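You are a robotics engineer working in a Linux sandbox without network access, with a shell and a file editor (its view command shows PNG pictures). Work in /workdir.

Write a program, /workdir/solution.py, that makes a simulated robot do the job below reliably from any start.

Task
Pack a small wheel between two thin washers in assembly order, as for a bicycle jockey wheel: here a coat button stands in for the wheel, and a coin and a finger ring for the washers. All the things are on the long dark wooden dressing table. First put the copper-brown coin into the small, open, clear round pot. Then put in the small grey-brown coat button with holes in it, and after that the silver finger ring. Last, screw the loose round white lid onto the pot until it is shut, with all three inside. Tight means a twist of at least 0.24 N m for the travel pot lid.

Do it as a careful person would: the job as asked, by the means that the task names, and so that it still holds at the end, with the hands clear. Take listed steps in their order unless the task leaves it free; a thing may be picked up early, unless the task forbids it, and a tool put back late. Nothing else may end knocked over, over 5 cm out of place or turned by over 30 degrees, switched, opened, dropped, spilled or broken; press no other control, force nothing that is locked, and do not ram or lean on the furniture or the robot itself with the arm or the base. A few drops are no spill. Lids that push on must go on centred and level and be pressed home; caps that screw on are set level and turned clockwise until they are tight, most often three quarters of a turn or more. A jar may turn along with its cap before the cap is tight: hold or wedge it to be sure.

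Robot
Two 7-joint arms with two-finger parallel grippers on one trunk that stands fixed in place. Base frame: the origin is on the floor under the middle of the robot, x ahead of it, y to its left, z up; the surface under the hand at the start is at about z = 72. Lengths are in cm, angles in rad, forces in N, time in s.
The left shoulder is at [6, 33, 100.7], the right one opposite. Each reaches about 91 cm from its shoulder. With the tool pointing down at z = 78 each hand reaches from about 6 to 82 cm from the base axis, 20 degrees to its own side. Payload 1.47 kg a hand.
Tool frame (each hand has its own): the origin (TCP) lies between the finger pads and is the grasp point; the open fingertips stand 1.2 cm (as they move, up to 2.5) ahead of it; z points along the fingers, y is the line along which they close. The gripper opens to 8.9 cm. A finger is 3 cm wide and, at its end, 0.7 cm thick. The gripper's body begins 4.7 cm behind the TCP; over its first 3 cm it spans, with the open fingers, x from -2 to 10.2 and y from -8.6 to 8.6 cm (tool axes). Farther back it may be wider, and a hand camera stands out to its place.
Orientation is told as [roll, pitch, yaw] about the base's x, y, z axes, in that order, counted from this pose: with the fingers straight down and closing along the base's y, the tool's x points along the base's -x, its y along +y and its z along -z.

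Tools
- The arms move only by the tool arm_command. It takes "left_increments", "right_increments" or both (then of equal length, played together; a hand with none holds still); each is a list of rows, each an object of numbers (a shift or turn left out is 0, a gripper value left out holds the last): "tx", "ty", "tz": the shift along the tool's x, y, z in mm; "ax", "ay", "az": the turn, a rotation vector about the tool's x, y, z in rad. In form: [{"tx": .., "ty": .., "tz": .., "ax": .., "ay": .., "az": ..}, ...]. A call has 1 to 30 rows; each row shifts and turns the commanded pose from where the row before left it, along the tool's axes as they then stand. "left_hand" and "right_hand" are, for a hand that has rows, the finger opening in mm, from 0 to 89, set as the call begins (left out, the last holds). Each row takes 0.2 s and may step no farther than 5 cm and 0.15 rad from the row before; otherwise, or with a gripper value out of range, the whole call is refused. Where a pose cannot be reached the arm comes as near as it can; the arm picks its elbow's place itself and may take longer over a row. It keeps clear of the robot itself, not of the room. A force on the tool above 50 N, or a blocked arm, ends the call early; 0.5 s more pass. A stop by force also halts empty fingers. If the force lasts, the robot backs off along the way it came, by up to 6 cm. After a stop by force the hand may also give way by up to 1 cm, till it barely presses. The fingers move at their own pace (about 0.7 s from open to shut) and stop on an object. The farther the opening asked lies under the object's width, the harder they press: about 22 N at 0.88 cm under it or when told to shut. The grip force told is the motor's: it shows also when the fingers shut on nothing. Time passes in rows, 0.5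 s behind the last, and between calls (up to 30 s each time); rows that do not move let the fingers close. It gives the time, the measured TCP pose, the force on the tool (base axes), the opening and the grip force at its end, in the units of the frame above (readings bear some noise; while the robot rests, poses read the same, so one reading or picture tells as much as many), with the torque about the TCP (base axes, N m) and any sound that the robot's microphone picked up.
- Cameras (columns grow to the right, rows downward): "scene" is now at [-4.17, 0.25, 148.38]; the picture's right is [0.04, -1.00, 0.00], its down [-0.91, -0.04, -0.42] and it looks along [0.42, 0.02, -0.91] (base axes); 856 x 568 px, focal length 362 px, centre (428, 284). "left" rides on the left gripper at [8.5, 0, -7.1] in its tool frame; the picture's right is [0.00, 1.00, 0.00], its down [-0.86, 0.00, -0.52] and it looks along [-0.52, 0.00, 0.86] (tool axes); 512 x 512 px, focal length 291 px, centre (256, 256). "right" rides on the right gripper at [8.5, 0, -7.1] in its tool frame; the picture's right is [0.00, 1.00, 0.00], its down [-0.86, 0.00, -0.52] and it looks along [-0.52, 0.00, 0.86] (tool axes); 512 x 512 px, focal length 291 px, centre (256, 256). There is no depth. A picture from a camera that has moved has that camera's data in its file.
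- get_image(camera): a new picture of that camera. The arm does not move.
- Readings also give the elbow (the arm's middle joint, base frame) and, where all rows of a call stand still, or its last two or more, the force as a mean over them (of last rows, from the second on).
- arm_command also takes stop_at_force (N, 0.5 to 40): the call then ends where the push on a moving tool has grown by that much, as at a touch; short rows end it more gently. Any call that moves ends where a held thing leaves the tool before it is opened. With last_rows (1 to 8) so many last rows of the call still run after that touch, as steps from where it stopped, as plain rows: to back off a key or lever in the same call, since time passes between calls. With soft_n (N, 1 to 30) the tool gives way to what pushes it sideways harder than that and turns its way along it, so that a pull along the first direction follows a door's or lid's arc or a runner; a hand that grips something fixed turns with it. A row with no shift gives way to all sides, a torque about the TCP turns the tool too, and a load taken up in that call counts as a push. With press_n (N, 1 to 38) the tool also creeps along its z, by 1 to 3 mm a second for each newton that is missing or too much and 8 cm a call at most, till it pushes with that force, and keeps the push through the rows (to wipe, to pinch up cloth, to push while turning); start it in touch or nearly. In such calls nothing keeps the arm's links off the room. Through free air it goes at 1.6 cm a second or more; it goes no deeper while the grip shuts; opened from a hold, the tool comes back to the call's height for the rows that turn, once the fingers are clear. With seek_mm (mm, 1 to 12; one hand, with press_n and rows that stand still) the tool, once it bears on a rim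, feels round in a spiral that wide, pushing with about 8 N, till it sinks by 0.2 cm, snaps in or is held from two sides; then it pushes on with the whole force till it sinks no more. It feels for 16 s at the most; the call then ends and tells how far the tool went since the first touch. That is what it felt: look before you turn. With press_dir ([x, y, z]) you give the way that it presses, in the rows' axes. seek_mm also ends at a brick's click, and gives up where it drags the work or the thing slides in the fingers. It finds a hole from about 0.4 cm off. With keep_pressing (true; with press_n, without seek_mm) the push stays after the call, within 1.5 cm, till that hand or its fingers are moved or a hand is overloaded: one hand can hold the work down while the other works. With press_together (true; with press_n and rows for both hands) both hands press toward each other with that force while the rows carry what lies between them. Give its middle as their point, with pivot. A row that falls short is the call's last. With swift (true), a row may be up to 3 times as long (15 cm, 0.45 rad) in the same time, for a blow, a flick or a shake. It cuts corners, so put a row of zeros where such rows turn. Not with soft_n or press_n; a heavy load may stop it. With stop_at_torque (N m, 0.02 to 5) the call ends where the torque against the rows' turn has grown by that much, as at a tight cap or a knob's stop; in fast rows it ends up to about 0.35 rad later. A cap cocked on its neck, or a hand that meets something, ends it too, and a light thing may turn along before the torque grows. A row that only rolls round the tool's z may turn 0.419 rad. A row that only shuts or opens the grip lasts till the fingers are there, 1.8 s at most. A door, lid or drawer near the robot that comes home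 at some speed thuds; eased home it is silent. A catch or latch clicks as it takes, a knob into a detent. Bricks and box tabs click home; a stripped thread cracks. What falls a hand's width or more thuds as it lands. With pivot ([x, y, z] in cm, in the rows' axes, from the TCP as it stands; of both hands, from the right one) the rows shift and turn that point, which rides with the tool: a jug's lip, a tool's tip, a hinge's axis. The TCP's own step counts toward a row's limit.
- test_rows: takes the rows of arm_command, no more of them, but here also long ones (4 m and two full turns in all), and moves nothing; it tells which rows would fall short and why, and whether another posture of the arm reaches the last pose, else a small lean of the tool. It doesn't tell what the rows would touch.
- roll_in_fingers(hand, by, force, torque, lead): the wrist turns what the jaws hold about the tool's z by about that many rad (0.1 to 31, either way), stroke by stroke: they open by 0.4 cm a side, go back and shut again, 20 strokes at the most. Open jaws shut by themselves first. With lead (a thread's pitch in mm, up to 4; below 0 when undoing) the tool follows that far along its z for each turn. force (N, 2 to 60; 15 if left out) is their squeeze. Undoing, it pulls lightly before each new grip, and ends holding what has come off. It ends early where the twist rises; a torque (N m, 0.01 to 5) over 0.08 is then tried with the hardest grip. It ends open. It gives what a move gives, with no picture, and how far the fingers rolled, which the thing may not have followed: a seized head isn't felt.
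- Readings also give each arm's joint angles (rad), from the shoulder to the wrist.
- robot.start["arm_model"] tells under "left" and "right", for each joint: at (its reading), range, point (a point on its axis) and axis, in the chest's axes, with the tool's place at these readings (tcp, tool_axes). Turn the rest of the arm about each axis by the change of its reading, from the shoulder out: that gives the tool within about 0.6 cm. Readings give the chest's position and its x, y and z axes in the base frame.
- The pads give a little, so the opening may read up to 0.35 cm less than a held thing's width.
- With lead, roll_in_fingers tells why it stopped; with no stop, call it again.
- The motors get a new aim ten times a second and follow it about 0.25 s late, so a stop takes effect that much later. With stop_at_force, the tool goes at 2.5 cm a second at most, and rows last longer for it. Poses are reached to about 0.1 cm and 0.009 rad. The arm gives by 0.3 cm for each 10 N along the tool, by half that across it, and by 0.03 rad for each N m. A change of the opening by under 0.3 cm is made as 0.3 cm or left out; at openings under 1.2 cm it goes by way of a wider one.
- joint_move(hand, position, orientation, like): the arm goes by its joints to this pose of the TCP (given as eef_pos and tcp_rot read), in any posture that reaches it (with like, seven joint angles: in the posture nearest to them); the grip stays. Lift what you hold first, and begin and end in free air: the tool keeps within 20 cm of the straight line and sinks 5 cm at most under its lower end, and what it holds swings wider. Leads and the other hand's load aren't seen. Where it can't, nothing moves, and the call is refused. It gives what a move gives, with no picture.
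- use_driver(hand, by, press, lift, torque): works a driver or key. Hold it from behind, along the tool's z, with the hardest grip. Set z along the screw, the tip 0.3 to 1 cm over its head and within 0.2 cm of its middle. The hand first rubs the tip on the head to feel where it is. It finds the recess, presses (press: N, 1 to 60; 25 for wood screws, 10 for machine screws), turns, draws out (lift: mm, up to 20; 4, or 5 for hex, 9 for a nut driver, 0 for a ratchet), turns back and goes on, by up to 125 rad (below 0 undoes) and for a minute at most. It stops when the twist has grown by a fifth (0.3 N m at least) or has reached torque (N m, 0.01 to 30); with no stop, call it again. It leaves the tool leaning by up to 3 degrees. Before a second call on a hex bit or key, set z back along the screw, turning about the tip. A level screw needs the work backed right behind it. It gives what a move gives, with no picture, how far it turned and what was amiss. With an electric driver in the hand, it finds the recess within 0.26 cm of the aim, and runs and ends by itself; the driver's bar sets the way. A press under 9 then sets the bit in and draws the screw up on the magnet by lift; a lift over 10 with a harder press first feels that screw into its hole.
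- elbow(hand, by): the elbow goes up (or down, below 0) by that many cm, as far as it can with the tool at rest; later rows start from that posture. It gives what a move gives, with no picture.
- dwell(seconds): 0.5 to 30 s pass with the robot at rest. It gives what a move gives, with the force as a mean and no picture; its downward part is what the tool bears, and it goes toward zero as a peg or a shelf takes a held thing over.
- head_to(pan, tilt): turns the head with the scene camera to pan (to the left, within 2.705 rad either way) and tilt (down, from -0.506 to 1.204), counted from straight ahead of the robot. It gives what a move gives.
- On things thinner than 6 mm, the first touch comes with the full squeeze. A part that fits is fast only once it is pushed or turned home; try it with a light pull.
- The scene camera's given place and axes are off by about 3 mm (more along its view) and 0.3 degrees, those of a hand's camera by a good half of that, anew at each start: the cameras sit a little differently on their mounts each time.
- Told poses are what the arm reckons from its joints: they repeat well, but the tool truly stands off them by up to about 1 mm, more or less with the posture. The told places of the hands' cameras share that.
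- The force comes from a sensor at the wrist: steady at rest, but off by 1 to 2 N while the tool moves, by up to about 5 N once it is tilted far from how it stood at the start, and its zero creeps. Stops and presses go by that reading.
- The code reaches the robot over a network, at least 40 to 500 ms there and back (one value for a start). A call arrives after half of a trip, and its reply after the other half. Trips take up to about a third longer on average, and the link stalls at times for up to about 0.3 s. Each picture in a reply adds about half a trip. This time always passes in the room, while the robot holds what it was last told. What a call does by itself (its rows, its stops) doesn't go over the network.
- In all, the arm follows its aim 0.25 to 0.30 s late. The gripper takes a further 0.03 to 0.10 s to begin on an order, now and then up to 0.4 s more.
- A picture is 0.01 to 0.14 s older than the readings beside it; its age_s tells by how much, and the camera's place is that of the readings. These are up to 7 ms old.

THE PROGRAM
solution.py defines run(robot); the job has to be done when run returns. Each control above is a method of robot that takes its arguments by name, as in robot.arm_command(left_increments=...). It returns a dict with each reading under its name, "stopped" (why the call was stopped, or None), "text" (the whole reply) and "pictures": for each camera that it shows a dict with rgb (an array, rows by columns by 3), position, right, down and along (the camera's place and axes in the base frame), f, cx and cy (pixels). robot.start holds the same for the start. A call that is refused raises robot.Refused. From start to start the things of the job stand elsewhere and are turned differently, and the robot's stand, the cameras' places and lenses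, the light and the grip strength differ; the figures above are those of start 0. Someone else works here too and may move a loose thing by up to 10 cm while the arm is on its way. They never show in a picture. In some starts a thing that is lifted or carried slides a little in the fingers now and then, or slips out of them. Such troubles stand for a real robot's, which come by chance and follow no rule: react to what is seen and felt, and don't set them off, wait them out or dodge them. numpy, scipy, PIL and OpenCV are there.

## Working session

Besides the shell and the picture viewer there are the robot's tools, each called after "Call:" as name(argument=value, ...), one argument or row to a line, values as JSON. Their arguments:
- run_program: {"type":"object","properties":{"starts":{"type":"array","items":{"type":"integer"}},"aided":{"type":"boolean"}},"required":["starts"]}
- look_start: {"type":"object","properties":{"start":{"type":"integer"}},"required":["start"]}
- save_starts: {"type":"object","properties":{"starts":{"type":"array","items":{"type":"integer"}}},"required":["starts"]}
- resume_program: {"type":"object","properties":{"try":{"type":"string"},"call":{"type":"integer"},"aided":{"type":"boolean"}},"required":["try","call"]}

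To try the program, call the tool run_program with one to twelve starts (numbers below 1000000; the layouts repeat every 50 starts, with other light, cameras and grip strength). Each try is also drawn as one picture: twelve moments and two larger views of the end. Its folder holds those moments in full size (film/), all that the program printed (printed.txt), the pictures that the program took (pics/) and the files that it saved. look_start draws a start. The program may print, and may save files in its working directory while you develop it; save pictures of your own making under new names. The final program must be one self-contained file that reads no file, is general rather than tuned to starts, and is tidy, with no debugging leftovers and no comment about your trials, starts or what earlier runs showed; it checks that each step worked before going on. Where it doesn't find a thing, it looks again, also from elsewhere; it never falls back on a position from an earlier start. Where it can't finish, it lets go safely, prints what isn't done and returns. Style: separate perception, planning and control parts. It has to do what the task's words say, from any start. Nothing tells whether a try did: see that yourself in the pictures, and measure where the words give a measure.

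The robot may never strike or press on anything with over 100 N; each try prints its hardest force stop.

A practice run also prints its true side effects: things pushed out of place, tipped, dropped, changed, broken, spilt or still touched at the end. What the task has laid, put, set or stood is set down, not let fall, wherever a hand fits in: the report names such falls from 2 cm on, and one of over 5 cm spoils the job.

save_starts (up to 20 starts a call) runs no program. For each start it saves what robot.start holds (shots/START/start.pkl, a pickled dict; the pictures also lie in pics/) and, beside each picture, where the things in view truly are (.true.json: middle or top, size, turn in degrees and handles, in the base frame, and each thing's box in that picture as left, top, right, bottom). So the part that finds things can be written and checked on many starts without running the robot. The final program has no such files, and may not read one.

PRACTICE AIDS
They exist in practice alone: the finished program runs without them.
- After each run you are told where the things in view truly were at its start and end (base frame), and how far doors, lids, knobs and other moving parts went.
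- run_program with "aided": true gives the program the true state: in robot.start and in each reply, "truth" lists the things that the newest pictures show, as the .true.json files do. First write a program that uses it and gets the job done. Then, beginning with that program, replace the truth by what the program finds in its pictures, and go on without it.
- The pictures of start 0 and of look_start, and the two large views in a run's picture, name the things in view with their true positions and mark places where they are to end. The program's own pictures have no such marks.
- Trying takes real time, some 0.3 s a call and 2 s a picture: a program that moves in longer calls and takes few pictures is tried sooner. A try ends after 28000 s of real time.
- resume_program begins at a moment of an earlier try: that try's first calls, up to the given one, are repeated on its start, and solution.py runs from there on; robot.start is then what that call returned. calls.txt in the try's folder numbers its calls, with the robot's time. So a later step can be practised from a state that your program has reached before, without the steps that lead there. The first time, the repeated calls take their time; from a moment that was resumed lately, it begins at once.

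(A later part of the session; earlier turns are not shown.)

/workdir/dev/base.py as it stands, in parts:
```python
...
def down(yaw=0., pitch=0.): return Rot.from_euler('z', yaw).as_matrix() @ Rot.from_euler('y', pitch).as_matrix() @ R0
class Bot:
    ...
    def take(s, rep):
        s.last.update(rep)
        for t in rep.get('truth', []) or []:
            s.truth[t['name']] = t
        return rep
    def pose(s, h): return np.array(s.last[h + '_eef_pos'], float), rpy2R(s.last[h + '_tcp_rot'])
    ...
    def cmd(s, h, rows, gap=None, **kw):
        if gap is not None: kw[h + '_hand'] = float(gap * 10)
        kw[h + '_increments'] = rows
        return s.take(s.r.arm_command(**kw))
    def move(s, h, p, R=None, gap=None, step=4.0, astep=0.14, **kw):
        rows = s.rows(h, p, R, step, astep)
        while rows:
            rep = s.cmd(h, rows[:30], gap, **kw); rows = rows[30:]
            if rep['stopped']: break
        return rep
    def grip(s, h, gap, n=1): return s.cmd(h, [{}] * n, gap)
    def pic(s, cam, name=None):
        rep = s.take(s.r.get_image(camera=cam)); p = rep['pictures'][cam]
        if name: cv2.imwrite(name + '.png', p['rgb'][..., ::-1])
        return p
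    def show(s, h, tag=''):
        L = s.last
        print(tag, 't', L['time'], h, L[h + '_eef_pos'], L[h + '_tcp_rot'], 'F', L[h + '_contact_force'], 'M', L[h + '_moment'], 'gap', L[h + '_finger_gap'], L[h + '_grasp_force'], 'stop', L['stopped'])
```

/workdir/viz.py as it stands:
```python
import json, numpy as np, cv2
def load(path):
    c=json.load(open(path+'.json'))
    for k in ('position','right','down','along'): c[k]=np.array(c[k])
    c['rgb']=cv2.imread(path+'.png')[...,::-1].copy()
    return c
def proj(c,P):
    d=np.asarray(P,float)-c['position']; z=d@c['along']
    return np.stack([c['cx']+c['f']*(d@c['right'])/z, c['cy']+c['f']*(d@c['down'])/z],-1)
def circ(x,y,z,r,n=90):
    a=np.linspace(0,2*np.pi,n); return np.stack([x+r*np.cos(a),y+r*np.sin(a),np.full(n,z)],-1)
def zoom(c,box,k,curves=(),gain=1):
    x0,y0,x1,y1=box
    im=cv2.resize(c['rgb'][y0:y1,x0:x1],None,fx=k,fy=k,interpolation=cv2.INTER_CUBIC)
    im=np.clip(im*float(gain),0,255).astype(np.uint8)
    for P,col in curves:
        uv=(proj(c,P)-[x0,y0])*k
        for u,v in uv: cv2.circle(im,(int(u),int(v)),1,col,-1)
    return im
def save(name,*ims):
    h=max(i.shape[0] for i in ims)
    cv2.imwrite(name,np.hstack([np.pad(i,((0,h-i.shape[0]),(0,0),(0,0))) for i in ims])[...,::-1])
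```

Call:
run_program(
  starts=[9],
  aided=true,
)

```text
start 9: the program ran to its end; ended at 236 s after 145 calls; force stops 4, the hardest at 69 N; side effects: none; picture: runs/005_start9/film.png
truly, at the start (base frame, cm): coin middle [52.0, 18.0, 72.1], turned -90.0 degrees; travel pot middle [53.4, 4.6, 75.1], turned 143.0 degrees; coat button middle [48.3, -5.1, 72.2], turned -164.0 degrees; finger ring middle [52.0, -17.0, 72.1], turned -90.0 degrees; travel pot lid middle [60.0, -8.0, 72.7], turned -90.0 degrees; toner cap middle [73.8, -21.6, 84.4], turned -40.0 degrees; coral lip tint cap middle [75.0, -13.7, 80.4], turned -78.0 degrees; toner bottle middle [73.8, -21.6, 79.0], turned -40.0 degrees; sun cream tube middle [76.2, -18.1, 77.9], turned 105.0 degrees; eye cream jar lid middle [75.6, -26.3, 76.2], turned -90.0 degrees; coral lip tint middle [75.0, -13.7, 75.8], turned -78.0 degrees; violet perfume cap middle [79.0, -21.3, 78.8], turned -40.0 degrees; hair dryer middle [85.8, 29.3, 75.4], turned 90.0 degrees; eye cream jar middle [75.6, -26.3, 74.5], turned -90.0 degrees; serum cap middle [80.7, -14.3, 81.0], turned -160.0 degrees; sun cream tube cap middle [76.2, -18.1, 73.3], turned 105.0 degrees
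truly, at the end (base frame, cm): coin middle [51.8, 18.0, 72.1], turned -92.0 degrees; travel pot middle [53.4, 4.6, 75.1], turned 143.0 degrees; coat button middle [48.3, -5.1, 72.2], turned -164.0 degrees; finger ring middle [52.8, -13.7, 72.1], turned -110.0 degrees; travel pot lid middle [60.0, -8.0, 72.7], turned -90.0 degrees; coral lip tint cap middle [75.0, -13.7, 80.4], turned -78.0 degrees; coral lip tint middle [75.0, -13.7, 75.8], turned -78.0 degrees; sun cream tube middle [76.2, -18.1, 77.9], turned 105.0 degrees; eye cream jar lid middle [75.6, -26.3, 76.2], turned -90.0 degrees; sun cream tube cap middle [76.2, -18.1, 73.3], turned 105.0 degrees; violet perfume cap middle [79.0, -21.3, 78.8], turned -40.0 degrees; serum cap middle [80.7, -14.3, 81.0], turned -160.0 degrees; eye cream jar middle [75.6, -26.3, 74.5], turned -90.0 degrees; powder brush middle [72.3, 3.3, 73.2], turned -32.0 degrees; serum bottle middle [80.7, -14.3, 77.2], turned -160.0 degrees; top chest drawer middle [61.2, 8.9, 58.8], slid to 0.0 (shut 0.0, open 32.8)
truly, parts that move: top chest drawer slides from 0 (shut) to 328 (open) mm: 0 at the start, 0 to 0 on the way, 0 at the end; hair dryer switch slides from 0 (shut) to 14 (open) mm: -0 at the start, -0 to -0 on the way, -0 at the end; middle chest drawer slides from 0 (shut) to 328 (open) mm: 0 at the start, 0 to 0 on the way, 0 at the end; powder compact lid turns from 0 (shut) to 110 (open) degrees: -0 at the start, -0 to -0 on the way, -0 at the end
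 the commanded pose is now the measured one 0.0 [51.85, 18.03, 75.48] [51.9, 18.1, 72.1] 0 [72.0, 72.2]
coin depth 0.3 ask 2.3 z0 74.48 z1 74.48 f0 7.1 -> z 74.66 F [-1.0, 0.0, 9.7] gap 2.36 0.1 lift 2.31 0.0 None 2.31 [51.91, 18.02, 75.66] [51.9, 18.0, 72.1] 0 [72.0, 72.2]
coin depth 0.3 ask 2.1 z0 74.49 z1 74.48 f0 6.6 -> z 74.68 F [-1.8, 1.1, 11.7] gap 2.19 2.7 lift 2.12 0.0 None 2.12 [51.81, 18.04, 75.67] [51.8, 18.1, 72.1] 0 [72.0, 72.2]
coin depth 0.3 ask 0 z0 74.49 z1 74.48 f0 7.0 -> z 74.61 F [0.1, 0.0, 8.3] gap 0.0 21.6 lift 0.0 22.7 stopped in row 5 (left hand): the held thing left the tool; the commanded pose is now the measured one 0.0 [51.75, 18.24, 75.43] [51.7, 18.1, 72.1] 0 [72.0, 72.2]
coin depth 0.5 ask 0 z0 74.48 z1 74.47 f0 11.6 -> z 74.64 F [-0.3, 0.4, 1.6] gap 0.0 22.2 lift 0.0 22.2 stopped in row 3 (left hand): the held thing left the tool; the commanded pose is now the measured one 0.0 [51.9, 17.99, 75.4] [51.8, 18.0, 72.1] 0 [72.0, 72.2]
finger ring depth 0.0 ask 1.5 z0 74.5 z1 74.5 f0 -0.6 -> z 74.71 F [-0.1, 0.1, 1.0] gap 1.51 0.1 lift 1.51 0.0 None 1.51 [52.04, -16.86, 76.14] [52.0, -17.2, 72.1] 0 [72.0, 72.2]
finger ring depth 0.15 ask 1.5 z0 74.5 z1 74.49 f0 4.4 -> z 74.72 F [0.0, -0.2, 1.3] gap 1.51 0.1 lift 1.56 0.1 None 1.56 [52.29, -17.22, 76.14] [52.2, -16.9, 72.1] 0 [72.0, 72.2]
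finger ring depth 0.15 ask 1.3 z0 74.5 z1 74.49 f0 2.3 -> z 74.72 F [-0.2, -0.8, 3.3] gap 0.92 0.1 lift 1.33 0.0 None 1.33 [52.32, -16.6, 76.05] [52.2, -16.2, 72.1] 0 [72.0, 72.2]
finger ring depth 0.15 ask 0 z0 74.47 z1 74.48 f0 4.0 -> z 74.64 F [-0.2, -0.1, 5.8] gap 0.0 22.1 lift 0.0 22.7 stopped in row 3 (right hand): the held thing left the tool; the commanded pose is now the measured one 0.0 [52.19, -15.85, 75.12] [52.5, -16.3, 72.1] 0 [72.0, 72.2]
finger ring depth 0.3 ask 1.5 z0 74.49 z1 74.49 f0 6.4 -> z 74.7 F [1.4, 0.6, 3.5] gap 1.48 0.0 lift 1.48 0.1 None 1.48 [52.63, -16.31, 76.0] [52.3, -16.5, 72.1] 0 [72.0, 72.2]
finger ring depth 0.3 ask 1.3 z0 74.48 z1 74.48 f0 6.4 -> z 74.65 F [0.6, 0.0, 7.6] gap 1.36 0.5 lift 1.33 0.1 None 1.33 [52.43, -16.62, 75.65] [52.2, -16.2, 72.1] 0 [72.0, 72.2]
finger ring depth 0.3 ask 0 z0 74.49 z1 74.48 f0 5.9 -> z 74.64 F [0.4, 0.0, 1.6] gap 0.0 22.7 lift 0.0 22.5 None 0.0 [52.51, -16.09, 76.08] [52.4, -15.4, 72.1] 0 [72.0, 72.2]
finger ring depth 0.5 ask 0 z0 74.5 z1 74.5 f0 10.2 -> z 74.4 F [0.2, 0.1, 1.3] gap 0.0 22.6 lift 0.0 23.0 None 0.0 [52.51, -15.38, 75.88] [52.8, -13.7, 72.1] 0 [72.0, 72.2]
```

```bash
cd /workdir; cat $(ls -d runs/* | tail -1)/printed.txt | cut -c1-300
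```

```text
coin depth 0.0 ask 2.3 z0 74.49 z1 74.49 f0 0.1 -> z 74.65 F [-0.5, 0.4, 4.0] gap 2.28 0.0 lift 2.28 0.0 None 2.28 [51.97, 17.98, 75.93] [52.0, 18.0, 72.1] 0 [72.0, 72.2]
coin depth 0.15 ask 2.3 z0 74.49 z1 74.48 f0 2.5 -> z 74.71 F [0.0, -0.8, 1.7] gap 2.28 0.1 lift 2.31 0.1 None 2.31 [52.12, 18.0, 76.11] [52.0, 18.1, 72.1] 0 [72.0, 72.2]
coin depth 0.15 ask 2.1 z0 74.49 z1 74.48 f0 2.6 -> z 74.69 F [-1.2, 0.2, 7.5] gap 2.07 0.1 lift 2.07 0.0 None 2.07 [51.99, 18.08, 75.85] [51.9, 18.1, 72.1] 0 [72.0, 72.2]
coin depth 0.15 ask 0 z0 74.48 z1 74.48 f0 2.9 -> z 74.63 F [-0.3, -0.6, 7.6] gap 0.0 22.4 lift 0.0 20.5 stopped in row 4 (left hand): the held thing left the tool; the commanded pose is now the measured one 0.0 [51.85, 18.03, 75.48] [51.9, 18.1, 72.1] 0 [72.0, 72.2]
coin depth 0.3 ask 2.3 z0 74.48 z1 74.48 f0 7.1 -> z 74.66 F [-1.0, 0.0, 9.7] gap 2.36 0.1 lift 2.31 0.0 None 2.31 [51.91, 18.02, 75.66] [51.9, 18.0, 72.1] 0 [72.0, 72.2]
coin depth 0.3 ask 2.1 z0 74.49 z1 74.48 f0 6.6 -> z 74.68 F [-1.8, 1.1, 11.7] gap 2.19 2.7 lift 2.12 0.0 None 2.12 [51.81, 18.04, 75.67] [51.8, 18.1, 72.1] 0 [72.0, 72.2]
coin depth 0.3 ask 0 z0 74.49 z1 74.48 f0 7.0 -> z 74.61 F [0.1, 0.0, 8.3] gap 0.0 21.6 lift 0.0 22.7 stopped in row 5 (left hand): the held thing left the tool; the commanded pose is now the measured one 0.0 [51.75, 18.24, 75.43] [51.7, 18.1, 72.1] 0 [72.0, 72.2]
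coin depth 0.5 ask 0 z0 74.48 z1 74.47 f0 11.6 -> z 74.64 F [-0.3, 0.4, 1.6] gap 0.0 22.2 lift 0.0 22.2 stopped in row 3 (left hand): the held thing left the tool; the commanded pose is now the measured one 0.0 [51.9, 17.99, 75.4] [51.8, 18.0, 72.1] 0 [72.0, 72.2]
finger ring depth 0.0 ask 1.5 z0 74.5 z1 74.5 f0 -0.6 -> z 74.71 F [-0.1, 0.1, 1.0] gap 1.51 0.1 lift 1.51 0.0 None 1.51 [52.04, -16.86, 76.14] [52.0, -17.2, 72.1] 0 [72.0, 72.2]
finger ring depth 0.15 ask 1.5 z0 74.5 z1 74.49 f0 4.4 -> z 74.72 F [0.0, -0.2, 1.3] gap 1.51 0.1 lift 1.56 0.1 None 1.56 [52.29, -17.22, 76.14] [52.2, -16.9, 72.1] 0 [72.0, 72.2]
finger ring depth 0.15 ask 1.3 z0 74.5 z1 74.49 f0 2.3 -> z 74.72 F [-0.2, -0.8, 3.3] gap 0.92 0.1 lift 1.33 0.0 None 1.33 [52.32, -16.6, 76.05] [52.2, -16.2, 72.1] 0 [72.0, 72.2]
finger ring depth 0.15 ask 0 z0 74.47 z1 74.48 f0 4.0 -> z 74.64 F [-0.2, -0.1, 5.8] gap 0.0 22.1 lift 0.0 22.7 stopped in row 3 (right hand): the held thing left the tool; the commanded pose is now the measured one 0.0 [52.19, -15.85, 75.12] [52.5, -16.3, 72.1] 0 [72.0, 72.2]
finger ring depth 0.3 ask 1.5 z0 74.49 z1 74.49 f0 6.4 -> z 74.7 F [1.4, 0.6, 3.5] gap 1.48 0.0 lift 1.48 0.1 None 1.48 [52.63, -16.31, 76.0] [52.3, -16.5, 72.1] 0 [72.0, 72.2]
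finger ring depth 0.3 ask 1.3 z0 74.48 z1 74.48 f0 6.4 -> z 74.65 F [0.6, 0.0, 7.6] gap 1.36 0.5 lift 1.33 0.1 None 1.33 [52.43, -16.62, 75.65] [52.2, -16.2, 72.1] 0 [72.0, 72.2]
finger ring depth 0.3 ask 0 z0 74.49 z1 74.48 f0 5.9 -> z 74.64 F [0.4, 0.0, 1.6] gap 0.0 22.7 lift 0.0 22.5 None 0.0 [52.51, -16.09, 76.08] [52.4, -15.4, 72.1] 0 [72.0, 72.2]
finger ring depth 0.5 ask 0 z0 74.5 z1 74.5 f0 10.2 -> z 74.4 F [0.2, 0.1, 1.3] gap 0.0 22.6 lift 0.0 23.0 None 0.0 [52.51, -15.38, 75.88] [52.8, -13.7, 72.1] 0 [72.0, 72.2]
```

```bash
cd /workdir; python3 -c "
from viz import *
import glob
a=cv2.imread('runs/004_start9/tton_held.png')[...,::-1]
b=cv2.imread('runs/003_start0/coin77.png')[...,::-1]
g=lambda im:(255*(im/255.)**0.5).astype(np.uint8)
save('/tmp/z.png',zoom({'rgb':g(a)},(180,270,330,440),5),zoom({'rgb':g(b)},(160,240,360,420),4))
"
cat > dev/e3.py <<'E'
def run(robot):
    b = Bot(robot)
    def settle(h, p, R):
        for i in range(3):
            if np.linalg.norm(b.pose(h)[0] - p) < 0.06: break
            b.move(h, p, R)
    for h, n, w in (('left', 'coin', 2.4), ('right', 'finger ring', 1.6)):
        c = np.array(b.truth[n]['centre'])
        b.move(h, [c[0], c[1], 86], down(0), gap=w + 1.0)
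        b.pic(h)
        for up, g in ((0.03, w - 0.1), (0.03, 0), (0.06, w - 0.1), (0.06, w - 0.3), (0.06, 0), (0.1, w - 0.1), (0.1, 0)):
            c = np.array(b.truth[n]['centre'])
            b.move(h, [c[0], c[1], 75.0], down(0), gap=w + 0.5); settle(h, np.array([c[0], c[1], 75.0]), down(0))
            b.move(h, [c[0], c[1], 74], down(0), step=0.2, stop_at_force=2)
            z0 = b.pose(h)[0][2]; zs = []
            for i in range(4):
                e = z0 + up - b.pose(h)[0][2]
                if abs(e) < 0.015: break
                b.cmd(h, [{'tz': -e * 10}]); zs.append(b.last[h + '_eef_pos'][2])
            f0 = b.last[h + '_contact_force'][2]
            b.grip(h, g); L = b.last
            print(n[-4:], 'up', up, 'ask', round(g, 2), 'z0', z0, zs, 'f0', f0, '-> z', L[h + '_eef_pos'][2], 'F', L[h + '_contact_force'], 'gap', L[h + '_finger_gap'], L[h + '_grasp_force'], L['stopped'], end=' ')
            b.cmd(h, [{'tz': -3}] * 5); print('lift', L[h + '_finger_gap'], L[h + '_grasp_force'], end=' ')
            b.take(robot.dwell(seconds=2)); t = b.truth[n]; print(L[h + '_finger_gap'], L[h + '_eef_pos'], t['centre'], t['tilt'], t['foot_top_z'])
            p = b.pose(h)[0]
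            if t['centre'][2] > 72.5:
                b.move(h, [p[0], p[1], z0 + 0.15], down(0))
            b.grip(h, w + 0.5)
        b.move(h, [c[0], c[1], 90], down(0))
E
cat dev/base.py dev/e3.py > solution.py
```

```text
(no output)
```

View /tmp/z.png

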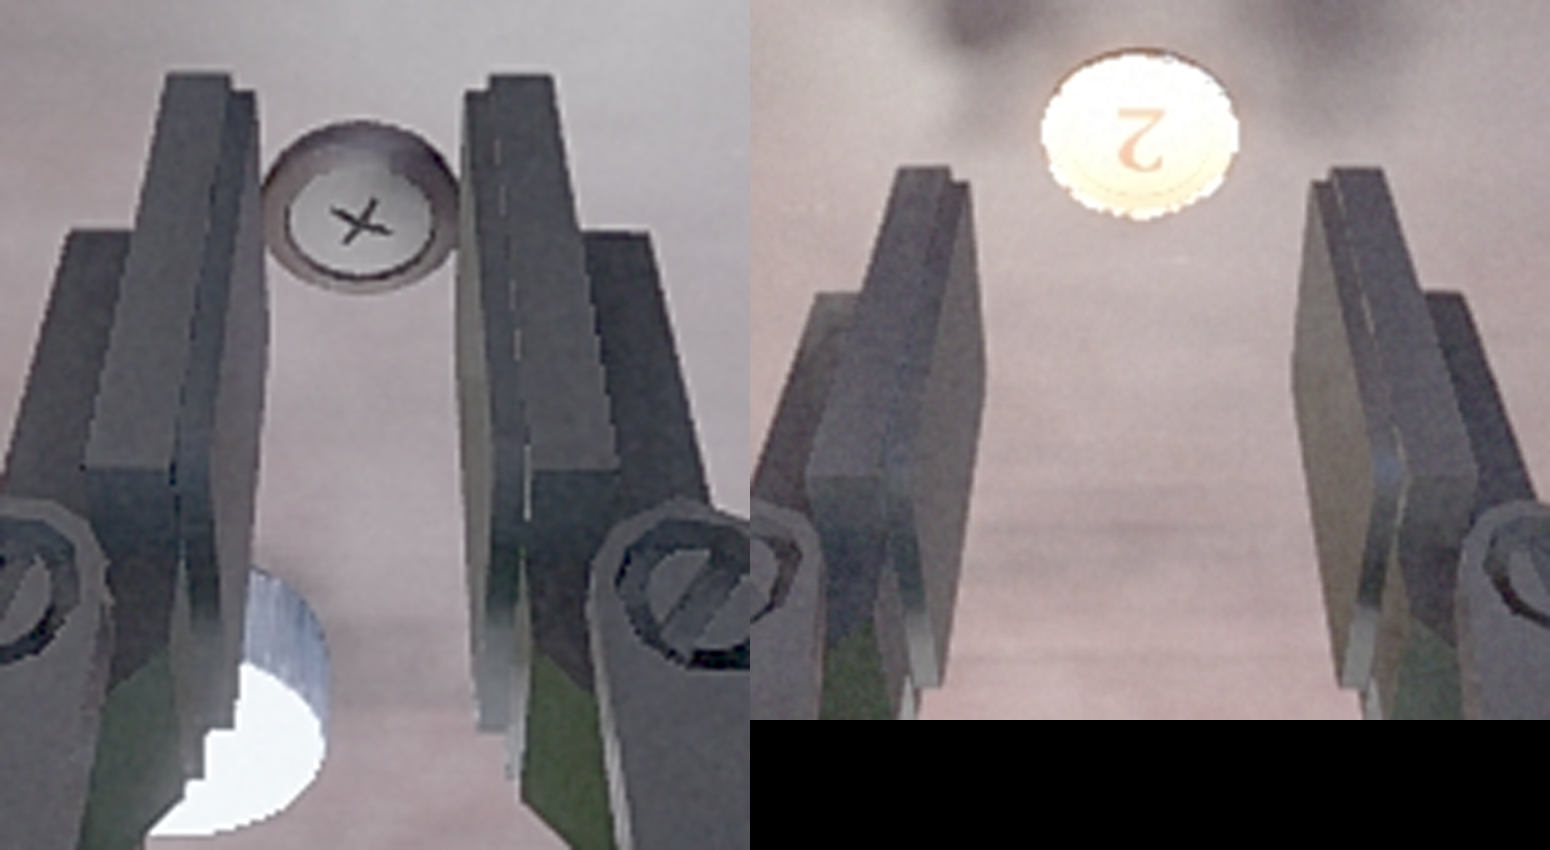

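Call:
run_program(
  starts=[9],
  aided=true,
)

```text
start 9: the program ran to its end; ended at 216 s after 141 calls; force stops 1, the hardest at 50 N; side effects: none; picture: runs/006_start9/film.png
truly, at the start (base frame, cm): coin middle [52.0, 18.0, 72.1], turned -90.0 degrees; travel pot middle [53.4, 4.6, 75.1], turned 143.0 degrees; coat button middle [48.3, -5.1, 72.2], turned -164.0 degrees; finger ring middle [52.0, -17.0, 72.1], turned -90.0 degrees; travel pot lid middle [60.0, -8.0, 72.7], turned -90.0 degrees; toner cap middle [73.8, -21.6, 84.4], turned -40.0 degrees; coral lip tint cap middle [75.0, -13.7, 80.4], turned -78.0 degrees; toner bottle middle [73.8, -21.6, 79.0], turned -40.0 degrees; sun cream tube middle [76.2, -18.1, 77.9], turned 105.0 degrees; eye cream jar lid middle [75.6, -26.3, 76.2], turned -90.0 degrees; coral lip tint middle [75.0, -13.7, 75.8], turned -78.0 degrees; violet perfume cap middle [79.0, -21.3, 78.8], turned -40.0 degrees; hair dryer middle [85.8, 29.3, 75.4], turned 90.0 degrees; eye cream jar middle [75.6, -26.3, 74.5], turned -90.0 degrees; serum cap middle [80.7, -14.3, 81.0], turned -160.0 degrees; sun cream tube cap middle [76.2, -18.1, 73.3], turned 105.0 degrees
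truly, at the end (base frame, cm): coin middle [52.0, 17.8, 72.1], turned -90.0 degrees; travel pot middle [53.4, 4.6, 75.1], turned 143.0 degrees; coat button middle [48.3, -5.1, 72.2], turned -164.0 degrees; finger ring middle [51.9, -16.7, 72.1], turned -91.0 degrees; travel pot lid middle [60.0, -8.0, 72.7], turned -90.0 degrees; toner cap middle [73.8, -21.6, 84.4], turned -40.0 degrees; coral lip tint cap middle [75.0, -13.7, 80.4], turned -78.0 degrees; toner bottle middle [73.8, -21.6, 79.0], turned -40.0 degrees; sun cream tube middle [76.2, -18.1, 77.9], turned 105.0 degrees; coral lip tint middle [75.0, -13.7, 75.8], turned -78.0 degrees; sun cream tube cap middle [76.2, -18.1, 73.3], turned 105.0 degrees; violet perfume cap middle [79.0, -21.3, 78.8], turned -40.0 degrees; serum cap middle [80.7, -14.3, 81.0], turned -160.0 degrees; violet perfume middle [79.0, -21.3, 75.9], turned -40.0 degrees; powder brush middle [72.3, 3.3, 73.2], turned -32.0 degrees; serum bottle middle [80.7, -14.3, 77.2], turned -160.0 degrees
truly, parts that move: top chest drawer slides from 0 (shut) to 328 (open) mm: 0 at the start, 0 to 0 on the way, 0 at the end; hair dryer switch slides from 0 (shut) to 14 (open) mm: -0 at the start, -0 to -0 on the way, -0 at the end; middle chest drawer slides from 0 (shut) to 328 (open) mm: 0 at the start, 0 to 0 on the way, 0 at the end; powder compact lid turns from 0 (shut) to 110 (open) degrees: -0 at the start, -0 to -0 on the way, -0 at the end
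t at 50 N (the readings are from after the stop); the commanded pose is now the measured one lift 2.24 0.1 2.24 [52.02, 17.93, 76.14] [52.0, 17.9, 72.1] 0 [72.0, 72.2]
coin up 0.03 ask 0 z0 74.48 [74.48, 74.61, 74.49, 74.49] f0 -0.2 -> z 74.63 F [-1.1, 0.2, 4.4] gap 0.0 21.9 None lift 0.0 22.7 0.0 [52.06, 17.97, 75.45] [52.0, 17.9, 72.1] 0 [72.0, 72.2]
coin up 0.06 ask 2.3 z0 74.49 [74.5, 74.57, 74.56] f0 0.0 -> z 74.66 F [-0.2, -0.6, 2.0] gap 2.28 0.0 None lift 2.28 0.1 2.28 [51.94, 17.97, 76.08] [52.0, 17.9, 72.1] 0 [72.0, 72.2]
coin up 0.06 ask 2.1 z0 74.5 [74.5, 74.61, 74.61, 74.5] f0 0.8 -> z 74.71 F [-1.2, 0.3, 4.8] gap 2.07 0.1 None lift 2.07 0.1 2.07 [52.04, 17.89, 75.99] [52.0, 17.9, 72.1] 0 [72.0, 72.2]
coin up 0.06 ask 0 z0 74.5 [74.5, 74.6, 74.59, 74.59] f0 0.1 -> z 74.64 F [0.3, 0.7, 3.0] gap 0.0 21.7 None lift 0.0 22.6 0.0 [52.01, 17.94, 75.38] [52.0, 17.9, 72.1] 0 [72.0, 72.2]
coin up 0.1 ask 2.3 z0 74.51 [74.6] f0 0.1 -> z 74.66 F [1.0, -0.3, 2.4] gap 2.28 0.1 None lift 2.28 0.1 2.28 [52.01, 17.86, 76.06] [52.0, 17.9, 72.1] 0 [72.0, 72.2]
coin up 0.1 ask 0 z0 74.48 [74.59] f0 0.3 -> z 74.64 F [-0.7, 0.5, 2.1] gap 0.0 22.1 None lift 0.0 22.9 0.0 [52.0, 17.87, 75.3] [52.0, 17.8, 72.1] 0 [72.0, 72.2]
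ring up 0.03 ask 1.5 z0 74.49 [74.49, 74.49, 74.6, 74.51] f0 -0.6 -> z 74.68 F [0.3, 0.1, 2.3] gap 1.51 0.2 None lift 1.51 0.1 1.51 [51.99, -16.97, 75.95] [52.0, -16.8, 72.1] 0 [72.0, 72.2]
ring up 0.03 ask 0 z0 74.49 [74.49, 74.51] f0 -0.2 -> z 74.63 F [1.1, -0.7, 1.9] gap 0.0 22.4 None lift 0.0 21.2 0.0 [52.01, -16.72, 75.21] [52.0, -16.8, 72.1] 0 [72.0, 72.2]
ring up 0.06 ask 1.5 z0 74.5 [74.5, 74.59, 74.59, 74.59] f0 -0.4 -> z 74.68 F [0.3, -0.2, 1.4] gap 1.48 0.1 None lift 1.48 0.1 1.48 [51.99, -16.73, 76.0] [52.0, -16.7, 72.1] 0 [72.0, 72.2]
ring up 0.06 ask 1.3 z0 74.49 [74.49, 74.57, 74.57, 74.57] f0 -0.5 -> z 74.72 F [1.2, -0.3, 2.0] gap 1.28 0.1 None lift 1.28 0.2 1.28 [52.04, -16.77, 76.06] [51.9, -16.7, 72.1] 0 [72.0, 72.2]
ring up 0.06 ask 0 z0 74.5 [74.5, 74.58, 74.58, 74.58] f0 -0.2 -> z 74.62 F [0.3, -0.2, 1.4] gap 0.0 22.1 None lift 0.0 22.4 0.0 [51.87, -16.74, 76.07] [51.9, -16.7, 72.1] 0 [72.0, 72.2]
ring up 0.1 ask 1.5 z0 74.48 [74.58] f0 -0.4 -> z 74.67 F [0.2, -0.4, 1.4] gap 1.48 0.5 None lift 1.48 0.2 1.48 [51.87, -16.68, 76.07] [51.9, -16.7, 72.1] 0 [72.0, 72.2]
ring up 0.1 ask 0 z0 74.49 [74.6] f0 -0.1 -> z 74.64 F [0.5, 0.1, 1.4] gap 0.0 22.1 None lift 0.0 22.5 0.0 [51.89, -16.7, 75.26] [51.9, -16.7, 72.1] 0 [72.0, 72.2]
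```

```bash
cd /workdir; cat $(ls -d runs/* | tail -1)/printed.txt | cut -c1-300 | head -7
```

```text
coin up 0.03 ask 2.3 z0 74.49 [74.49, 74.49, 74.6, 74.5] f0 0.0 -> z 74.67 F [-0.5, 0.0, 2.0] gap 2.28 0.2 stopped in row 1 (left hand): the force on the tool passed its limit at 50 N (the readings are from after the stop); the commanded pose is now the measured one lift 2.24 0.1 2.24 [52.02, 17.93,
coin up 0.03 ask 0 z0 74.48 [74.48, 74.61, 74.49, 74.49] f0 -0.2 -> z 74.63 F [-1.1, 0.2, 4.4] gap 0.0 21.9 None lift 0.0 22.7 0.0 [52.06, 17.97, 75.45] [52.0, 17.9, 72.1] 0 [72.0, 72.2]
coin up 0.06 ask 2.3 z0 74.49 [74.5, 74.57, 74.56] f0 0.0 -> z 74.66 F [-0.2, -0.6, 2.0] gap 2.28 0.0 None lift 2.28 0.1 2.28 [51.94, 17.97, 76.08] [52.0, 17.9, 72.1] 0 [72.0, 72.2]
coin up 0.06 ask 2.1 z0 74.5 [74.5, 74.61, 74.61, 74.5] f0 0.8 -> z 74.71 F [-1.2, 0.3, 4.8] gap 2.07 0.1 None lift 2.07 0.1 2.07 [52.04, 17.89, 75.99] [52.0, 17.9, 72.1] 0 [72.0, 72.2]
coin up 0.06 ask 0 z0 74.5 [74.5, 74.6, 74.59, 74.59] f0 0.1 -> z 74.64 F [0.3, 0.7, 3.0] gap 0.0 21.7 None lift 0.0 22.6 0.0 [52.01, 17.94, 75.38] [52.0, 17.9, 72.1] 0 [72.0, 72.2]
coin up 0.1 ask 2.3 z0 74.51 [74.6] f0 0.1 -> z 74.66 F [1.0, -0.3, 2.4] gap 2.28 0.1 None lift 2.28 0.1 2.28 [52.01, 17.86, 76.06] [52.0, 17.9, 72.1] 0 [72.0, 72.2]
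coin up 0.1 ask 0 z0 74.48 [74.59] f0 0.3 -> z 74.64 F [-0.7, 0.5, 2.1] gap 0.0 22.1 None lift 0.0 22.9 0.0 [52.0, 17.87, 75.3] [52.0, 17.8, 72.1] 0 [72.0, 72.2]
```

```bash
cd /workdir
cat > dev/e4.py <<'E'
def run(robot):
    b = Bot(robot)
    def settle(h, p, R):
        for i in range(3):
            if np.linalg.norm(b.pose(h)[0] - p) < 0.06: break
            b.move(h, p, R)
    h, n, w = 'left', 'coin', 2.4
    c = np.array(b.truth[n]['centre'])
    b.move(h, [c[0], c[1], 86], down(0), gap=w + 1.0)
    b.pic(h)
    b.move(h, [c[0], c[1], 75.0], down(0)); settle(h, np.array([c[0], c[1], 75.0]), down(0))
    for g in (2.6, 2.52, 2.48, 2.45, 2.41, 2.38, 2.34, 2.3):
        b.grip(h, 3.0)
        b.cmd(h, [{'tz': 1}] * 10, stop_at_force=2)
        b.cmd(h, [{'tz': 1}, {}]); z0 = b.pose(h)[0][2]
        b.grip(h, g); L = b.last
        print('close', g, 'z0', z0, '-> z', L[h + '_eef_pos'], 'F', L[h + '_contact_force'], 'M', L[h + '_moment'], 'gap', L[h + '_finger_gap'], L[h + '_grasp_force'], L['stopped'], end=' ')
        b.cmd(h, [{'tz': -2}] * 3); t = b.truth[n]; print('lift', L[h + '_finger_gap'], t['centre'], t['tilt'])
    for g in (1.5, 2.0, 2.1, 2.2, 2.3, 2.35, 2.4, 2.45, 2.5):
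        b.grip(h, 3.0); b.grip(h, g)
        b.cmd(h, [{'tz': 1}] * 10, stop_at_force=2)
        b.cmd(h, [{'tz': 1}, {}, {}]); L = b.last
        print('probe', g, L[h + '_eef_pos'], 'F', L[h + '_contact_force'], 'gap', L[h + '_finger_gap'], b.truth[n]['centre'])
        b.cmd(h, [{'tz': -2}] * 3)
    for pitch in (0.15, 0.4, 0.8, -0.4):
        R = down(0, pitch)
        for g in (2.3, 0):
            c = np.array(b.truth[n]['centre'])
            sx = 1.5 if (R @ [1, 0, 0])[2] < 0 else -1.5
            off = R @ np.array([sx, 0, 2.5])
            p = np.array([c[0], c[1], 72.6]) - off
            b.move(h, p + [0, 0, 2], R, gap=3.0); b.move(h, p, R); settle(h, p, R)
            b.move(h, p - [0, 0, 1.2], R, step=0.1, stop_at_force=2); z0 = b.pose(h)[0][2]
            b.grip(h, g); L = b.last
            print('pitch', pitch, g, 'tip', round(z0 + off[2], 2), 'dz', round(L[h + '_eef_pos'][2] - z0, 2), 'F', L[h + '_contact_force'], 'gap', L[h + '_finger_gap'], L[h + '_grasp_force'], L['stopped'], end=' ')
            q = b.pose(h)[0]
            b.move(h, q + [0, 0, 1], R, step=0.3); t = b.truth[n]; print('lift', L[h + '_finger_gap'], t['centre'], t['tilt'])
            if t['centre'][2] > 72.5: b.move(h, q + [0, 0, 0.1], R, step=0.3)
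            b.grip(h, 3.0)
E
cat dev/base.py dev/e4.py > solution.py
```

```text
(no output)
```

Call:
run_program(
  starts=[9],
  aided=true,
)

```text
start 9: the program ran to its end; ended at 241 s after 155 calls; force stops 0; side effects: none; picture: runs/007_start9/film.png
truly, at the start (base frame, cm): coin middle [52.0, 18.0, 72.1], turned -90.0 degrees; travel pot middle [53.4, 4.6, 75.1], turned 143.0 degrees; coat button middle [48.3, -5.1, 72.2], turned -164.0 degrees; finger ring middle [52.0, -17.0, 72.1], turned -90.0 degrees; travel pot lid middle [60.0, -8.0, 72.7], turned -90.0 degrees; toner cap middle [73.8, -21.6, 84.4], turned -40.0 degrees; coral lip tint cap middle [75.0, -13.7, 80.4], turned -78.0 degrees; toner bottle middle [73.8, -21.6, 79.0], turned -40.0 degrees; sun cream tube middle [76.2, -18.1, 77.9], turned 105.0 degrees; eye cream jar lid middle [75.6, -26.3, 76.2], turned -90.0 degrees; coral lip tint middle [75.0, -13.7, 75.8], turned -78.0 degrees; violet perfume cap middle [79.0, -21.3, 78.8], turned -40.0 degrees; hair dryer middle [85.8, 29.3, 75.4], turned 90.0 degrees; eye cream jar middle [75.6, -26.3, 74.5], turned -90.0 degrees; serum cap middle [80.7, -14.3, 81.0], turned -160.0 degrees; sun cream tube cap middle [76.2, -18.1, 73.3], turned 105.0 degrees
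truly, at the end (base frame, cm): coin middle [52.1, 17.8, 72.1], turned -99.0 degrees; travel pot middle [53.4, 4.6, 75.1], turned 143.0 degrees; coat button middle [48.3, -5.1, 72.2], turned -164.0 degrees; finger ring middle [52.0, -17.0, 72.1], turned -90.0 degrees; top chest drawer middle [61.2, 8.9, 58.8], slid to 0.0 (shut 0.0, open 32.8); powder brush middle [72.3, 3.3, 73.2], turned -32.0 degrees; travel pot lid middle [60.0, -8.0, 72.7], turned -90.0 degrees; hair dryer middle [85.8, 29.3, 75.4], turned 90.0 degrees; hair brush middle [78.5, 3.0, 73.2], turned -86.0 degrees; hair dryer switch middle [87.6, 24.0, 76.9], slid to -0.0 (shut 0.0, open 1.4); toner cap middle [73.8, -21.6, 84.4], turned -40.0 degrees; middle chest drawer middle [60.9, 8.9, 39.9], slid to 0.0 (shut 0.0, open 32.8); coral lip tint middle [75.0, -13.7, 75.8], turned -78.0 degrees; coral lip tint cap middle [75.0, -13.7, 80.4], turned -78.0 degrees; toner bottle middle [73.8, -21.6, 79.0], turned -40.0 degrees; channel down button middle [77.5, 48.5, 73.7], slid to -0.0 (shut 0.0, open 0.2)
truly, parts that move: top chest drawer slides from 0 (shut) to 328 (open) mm: 0 at the start, 0 to 0 on the way, 0 at the end; hair dryer switch slides from 0 (shut) to 14 (open) mm: -0 at the start, -0 to -0 on the way, -0 at the end; middle chest drawer slides from 0 (shut) to 328 (open) mm: 0 at the start, 0 to 0 on the way, 0 at the end; channel down button slides from 0 (shut) to 2 (open) mm: -0 at the start, -0 to -0 on the way, -0 at the end
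48 z0 74.48 -> z [52.0, 18.03, 74.5] F [-0.6, 0.0, 3.6] M [0.03, 0.04, -0.01] gap 2.52 1.0 None lift 2.48 [51.9, 18.0, 72.1] 0
close 2.45 z0 74.49 -> z [52.07, 17.98, 74.69] F [-1.9, 0.6, 6.8] M [0.07, 0.03, 0.0] gap 2.19 0.1 None lift 2.48 [51.9, 18.0, 72.1] 0
close 2.41 z0 74.49 -> z [52.13, 18.04, 74.7] F [-1.4, 1.2, 7.0] M [0.01, 0.03, 0.0] gap 2.01 0.4 None lift 2.36 [51.9, 18.0, 72.1] 0
close 2.38 z0 74.49 -> z [52.11, 18.0, 74.64] F [-0.8, -0.1, 5.5] M [0.13, 0.02, 0.01] gap 2.4 0.1 None lift 2.4 [52.0, 18.1, 72.1] 0
close 2.34 z0 74.47 -> z [52.08, 18.04, 74.62] F [-0.6, -0.1, 5.0] M [0.09, 0.03, 0.01] gap 2.36 0.3 None lift 2.31 [51.9, 18.1, 72.1] 0
close 2.3 z0 74.47 -> z [52.06, 18.02, 74.55] F [-1.2, 0.2, 4.4] M [0.11, 0.0, -0.01] gap 2.36 0.0 None lift 2.36 [51.9, 18.0, 72.1] 0
probe 1.5 [52.07, 18.01, 74.72] F [-0.4, -0.1, 2.9] gap 1.48 [52.0, 18.0, 72.1]
probe 2.0 [52.05, 18.03, 74.72] F [0.0, 0.0, 2.5] gap 1.96 [52.0, 18.0, 72.1]
probe 2.1 [52.04, 18.05, 74.72] F [-0.4, 0.0, 2.6] gap 2.04 [52.0, 18.0, 72.1]
probe 2.2 [52.04, 18.05, 74.7] F [-0.6, -0.1, 2.3] gap 2.16 [52.0, 18.0, 72.1]
probe 2.3 [52.03, 18.06, 74.68] F [0.1, 0.0, 2.3] gap 2.28 [52.0, 18.0, 72.1]
probe 2.35 [52.02, 18.09, 74.66] F [-0.4, 0.2, 2.7] gap 2.36 [52.0, 18.0, 72.1]
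probe 2.4 [52.05, 18.07, 74.6] F [-0.2, 0.5, 2.7] gap 2.36 [52.0, 18.0, 72.1]
probe 2.45 [52.01, 18.02, 74.52] F [-0.9, 0.0, 3.0] gap 2.45 [52.0, 18.0, 72.1]
probe 2.5 [52.05, 18.02, 74.52] F [-0.9, 0.1, 2.3] gap 2.45 [52.0, 18.0, 72.1]
pitch 0.15 2.3 tip 71.97 dz 0.04 F [-0.2, -0.1, 0.7] gap 2.4 9.7 stopped in row 1 (left hand): the held thing left the tool; the commanded pose is now the measured one lift 2.28 [52.0, 18.0, 72.1] 0
pitch 0.15 0 tip 71.97 dz 0.03 F [-0.3, -0.7, 0.8] gap 2.4 27.5 None lift 2.4 [52.1, 18.0, 73.1] 1
pitch 0.4 2.3 tip 71.99 dz 0.02 F [-0.6, -0.2, 1.1] gap 2.4 2.3 stopped in row 1 (left hand): the held thing left the tool; the commanded pose is now the measured one lift 2.28 [52.1, 17.7, 72.1] 0
pitch 0.4 0 tip 71.99 dz 0.03 F [-0.2, -0.2, 0.7] gap 2.4 27.5 None lift 2.4 [52.0, 17.7, 73.1] 0
pitch 0.8 2.3 tip 72.0 dz 0.02 F [-0.1, -0.2, 0.0] gap 2.4 3.2 None lift 2.4 [52.0, 17.8, 73.1] 1
pitch 0.8 0 tip 71.99 dz 0.01 F [-0.2, -0.1, 0.3] gap 2.4 28.0 None lift 2.4 [52.1, 17.8, 73.1] 0
pitch -0.4 2.3 tip 71.98 dz 0.02 F [0.2, 0.2, 1.0] gap 2.4 2.4 None lift 2.4 [52.0, 17.9, 73.1] 1
pitch -0.4 0 tip 71.97 dz 0.02 F [-0.1, -0.1, 1.4] gap 2.4 27.7 None lift 2.4 [52.1, 17.9, 73.1] 0
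```

```bash
cd /workdir; cat $(ls -d runs/* | tail -1)/printed.txt | cut -c1-260 | head -13
```

```text
close 2.6 z0 74.49 -> z [52.1, 17.96, 74.5] F [-0.4, -0.5, 2.8] M [0.02, 0.01, 0.0] gap 2.64 0.1 None lift 2.64 [52.0, 18.1, 72.1] 0
close 2.52 z0 74.48 -> z [52.04, 18.05, 74.5] F [-0.3, 0.1, 3.5] M [0.01, 0.08, -0.02] gap 2.57 0.1 None lift 2.6 [51.9, 18.0, 72.1] 0
close 2.48 z0 74.48 -> z [52.0, 18.03, 74.5] F [-0.6, 0.0, 3.6] M [0.03, 0.04, -0.01] gap 2.52 1.0 None lift 2.48 [51.9, 18.0, 72.1] 0
close 2.45 z0 74.49 -> z [52.07, 17.98, 74.69] F [-1.9, 0.6, 6.8] M [0.07, 0.03, 0.0] gap 2.19 0.1 None lift 2.48 [51.9, 18.0, 72.1] 0
close 2.41 z0 74.49 -> z [52.13, 18.04, 74.7] F [-1.4, 1.2, 7.0] M [0.01, 0.03, 0.0] gap 2.01 0.4 None lift 2.36 [51.9, 18.0, 72.1] 0
close 2.38 z0 74.49 -> z [52.11, 18.0, 74.64] F [-0.8, -0.1, 5.5] M [0.13, 0.02, 0.01] gap 2.4 0.1 None lift 2.4 [52.0, 18.1, 72.1] 0
close 2.34 z0 74.47 -> z [52.08, 18.04, 74.62] F [-0.6, -0.1, 5.0] M [0.09, 0.03, 0.01] gap 2.36 0.3 None lift 2.31 [51.9, 18.1, 72.1] 0
close 2.3 z0 74.47 -> z [52.06, 18.02, 74.55] F [-1.2, 0.2, 4.4] M [0.11, 0.0, -0.01] gap 2.36 0.0 None lift 2.36 [51.9, 18.0, 72.1] 0
probe 1.5 [52.07, 18.01, 74.72] F [-0.4, -0.1, 2.9] gap 1.48 [52.0, 18.0, 72.1]
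probe 2.0 [52.05, 18.03, 74.72] F [0.0, 0.0, 2.5] gap 1.96 [52.0, 18.0, 72.1]
probe 2.1 [52.04, 18.05, 74.72] F [-0.4, 0.0, 2.6] gap 2.04 [52.0, 18.0, 72.1]
probe 2.2 [52.04, 18.05, 74.7] F [-0.6, -0.1, 2.3] gap 2.16 [52.0, 18.0, 72.1]
probe 2.3 [52.03, 18.06, 74.68] F [0.1, 0.0, 2.3] gap 2.28 [52.0, 18.0, 72.1]
```

```bash
cd /workdir
cat > dev/e5.py <<'E'
def run(robot):
    b = Bot(robot)
    pot = np.array(b.truth['travel pot']['centre'])
    def settle(h, p, R):
        for i in range(3):
            if np.linalg.norm(b.pose(h)[0] - p) < 0.08: break
            b.move(h, p, R)
    for h, n, w in (('left', 'coin', 2.4), ('right', 'coat button', 1.8), ('right', 'finger ring', 1.6)):
        R = down(0, -0.4); L = b.last
        c = np.array(b.truth[n]['centre'])
        off = R @ np.array([1.5, 0, 2.5])
        p = np.array([c[0], c[1], 72.6]) - off
        b.move(h, p + [0, 0, 12], R, gap=w + 0.7); b.move(h, p, R); settle(h, p, R)
        b.move(h, p - [0, 0, 1.2], R, step=0.1, stop_at_force=2); b.show(h, 'touch')
        b.grip(h, 0); b.show(h, 'grip')
        b.move(h, p + [0, 0, 2], R, step=0.5); b.show(h, 'lift')
        b.pic(h, n[-4:] + '_held'); print(b.truth[n])
        if L[h + '_finger_gap'] < 1: b.move(h, p + [0, 0, 12], R); continue
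        b.move(h, p + [0, 0, 8], R, step=1.5)
        q = np.array([pot[0], pot[1], 79.0]) - off
        b.move(h, q + [0, 0, 1.5], R, step=2); b.move(h, q, R); settle(h, q, R); b.show(h, 'over')
        if L[h + '_finger_gap'] < 1: continue
        b.pic(h, n[-4:] + '_over')
        b.grip(h, w + 0.35); b.show(h, 'open'); print(L['text'][-200:])
        b.move(h, q + [0, 0, 6], R)
        b.pic(h, n[-4:] + '_in'); print(b.truth[n], b.truth['travel pot'])
        if h == 'left': b.move(h, [42, 25, 95], down(0))
    h = 'right'
    for g in (2.4, 1.8, 1.6, 1.3):
        q = np.array([pot[0], pot[1], 81.3])
        b.move(h, q, down(0), gap=g); settle(h, q, down(0))
        b.move(h, q - [0, 0, 5], down(0), step=0.15, stop_at_force=2); b.show(h, f'depth {g}')
        b.move(h, q, down(0))
    b.move(h, [pot[0], pot[1], 90], down(0))
    b.move(h, [pot[0] + 8.5, pot[1], 82], down(0), gap=8.9)
    b.pic(h, 'top')
E
cat dev/base.py dev/e5.py > solution.py
```

```text
(no output)
```

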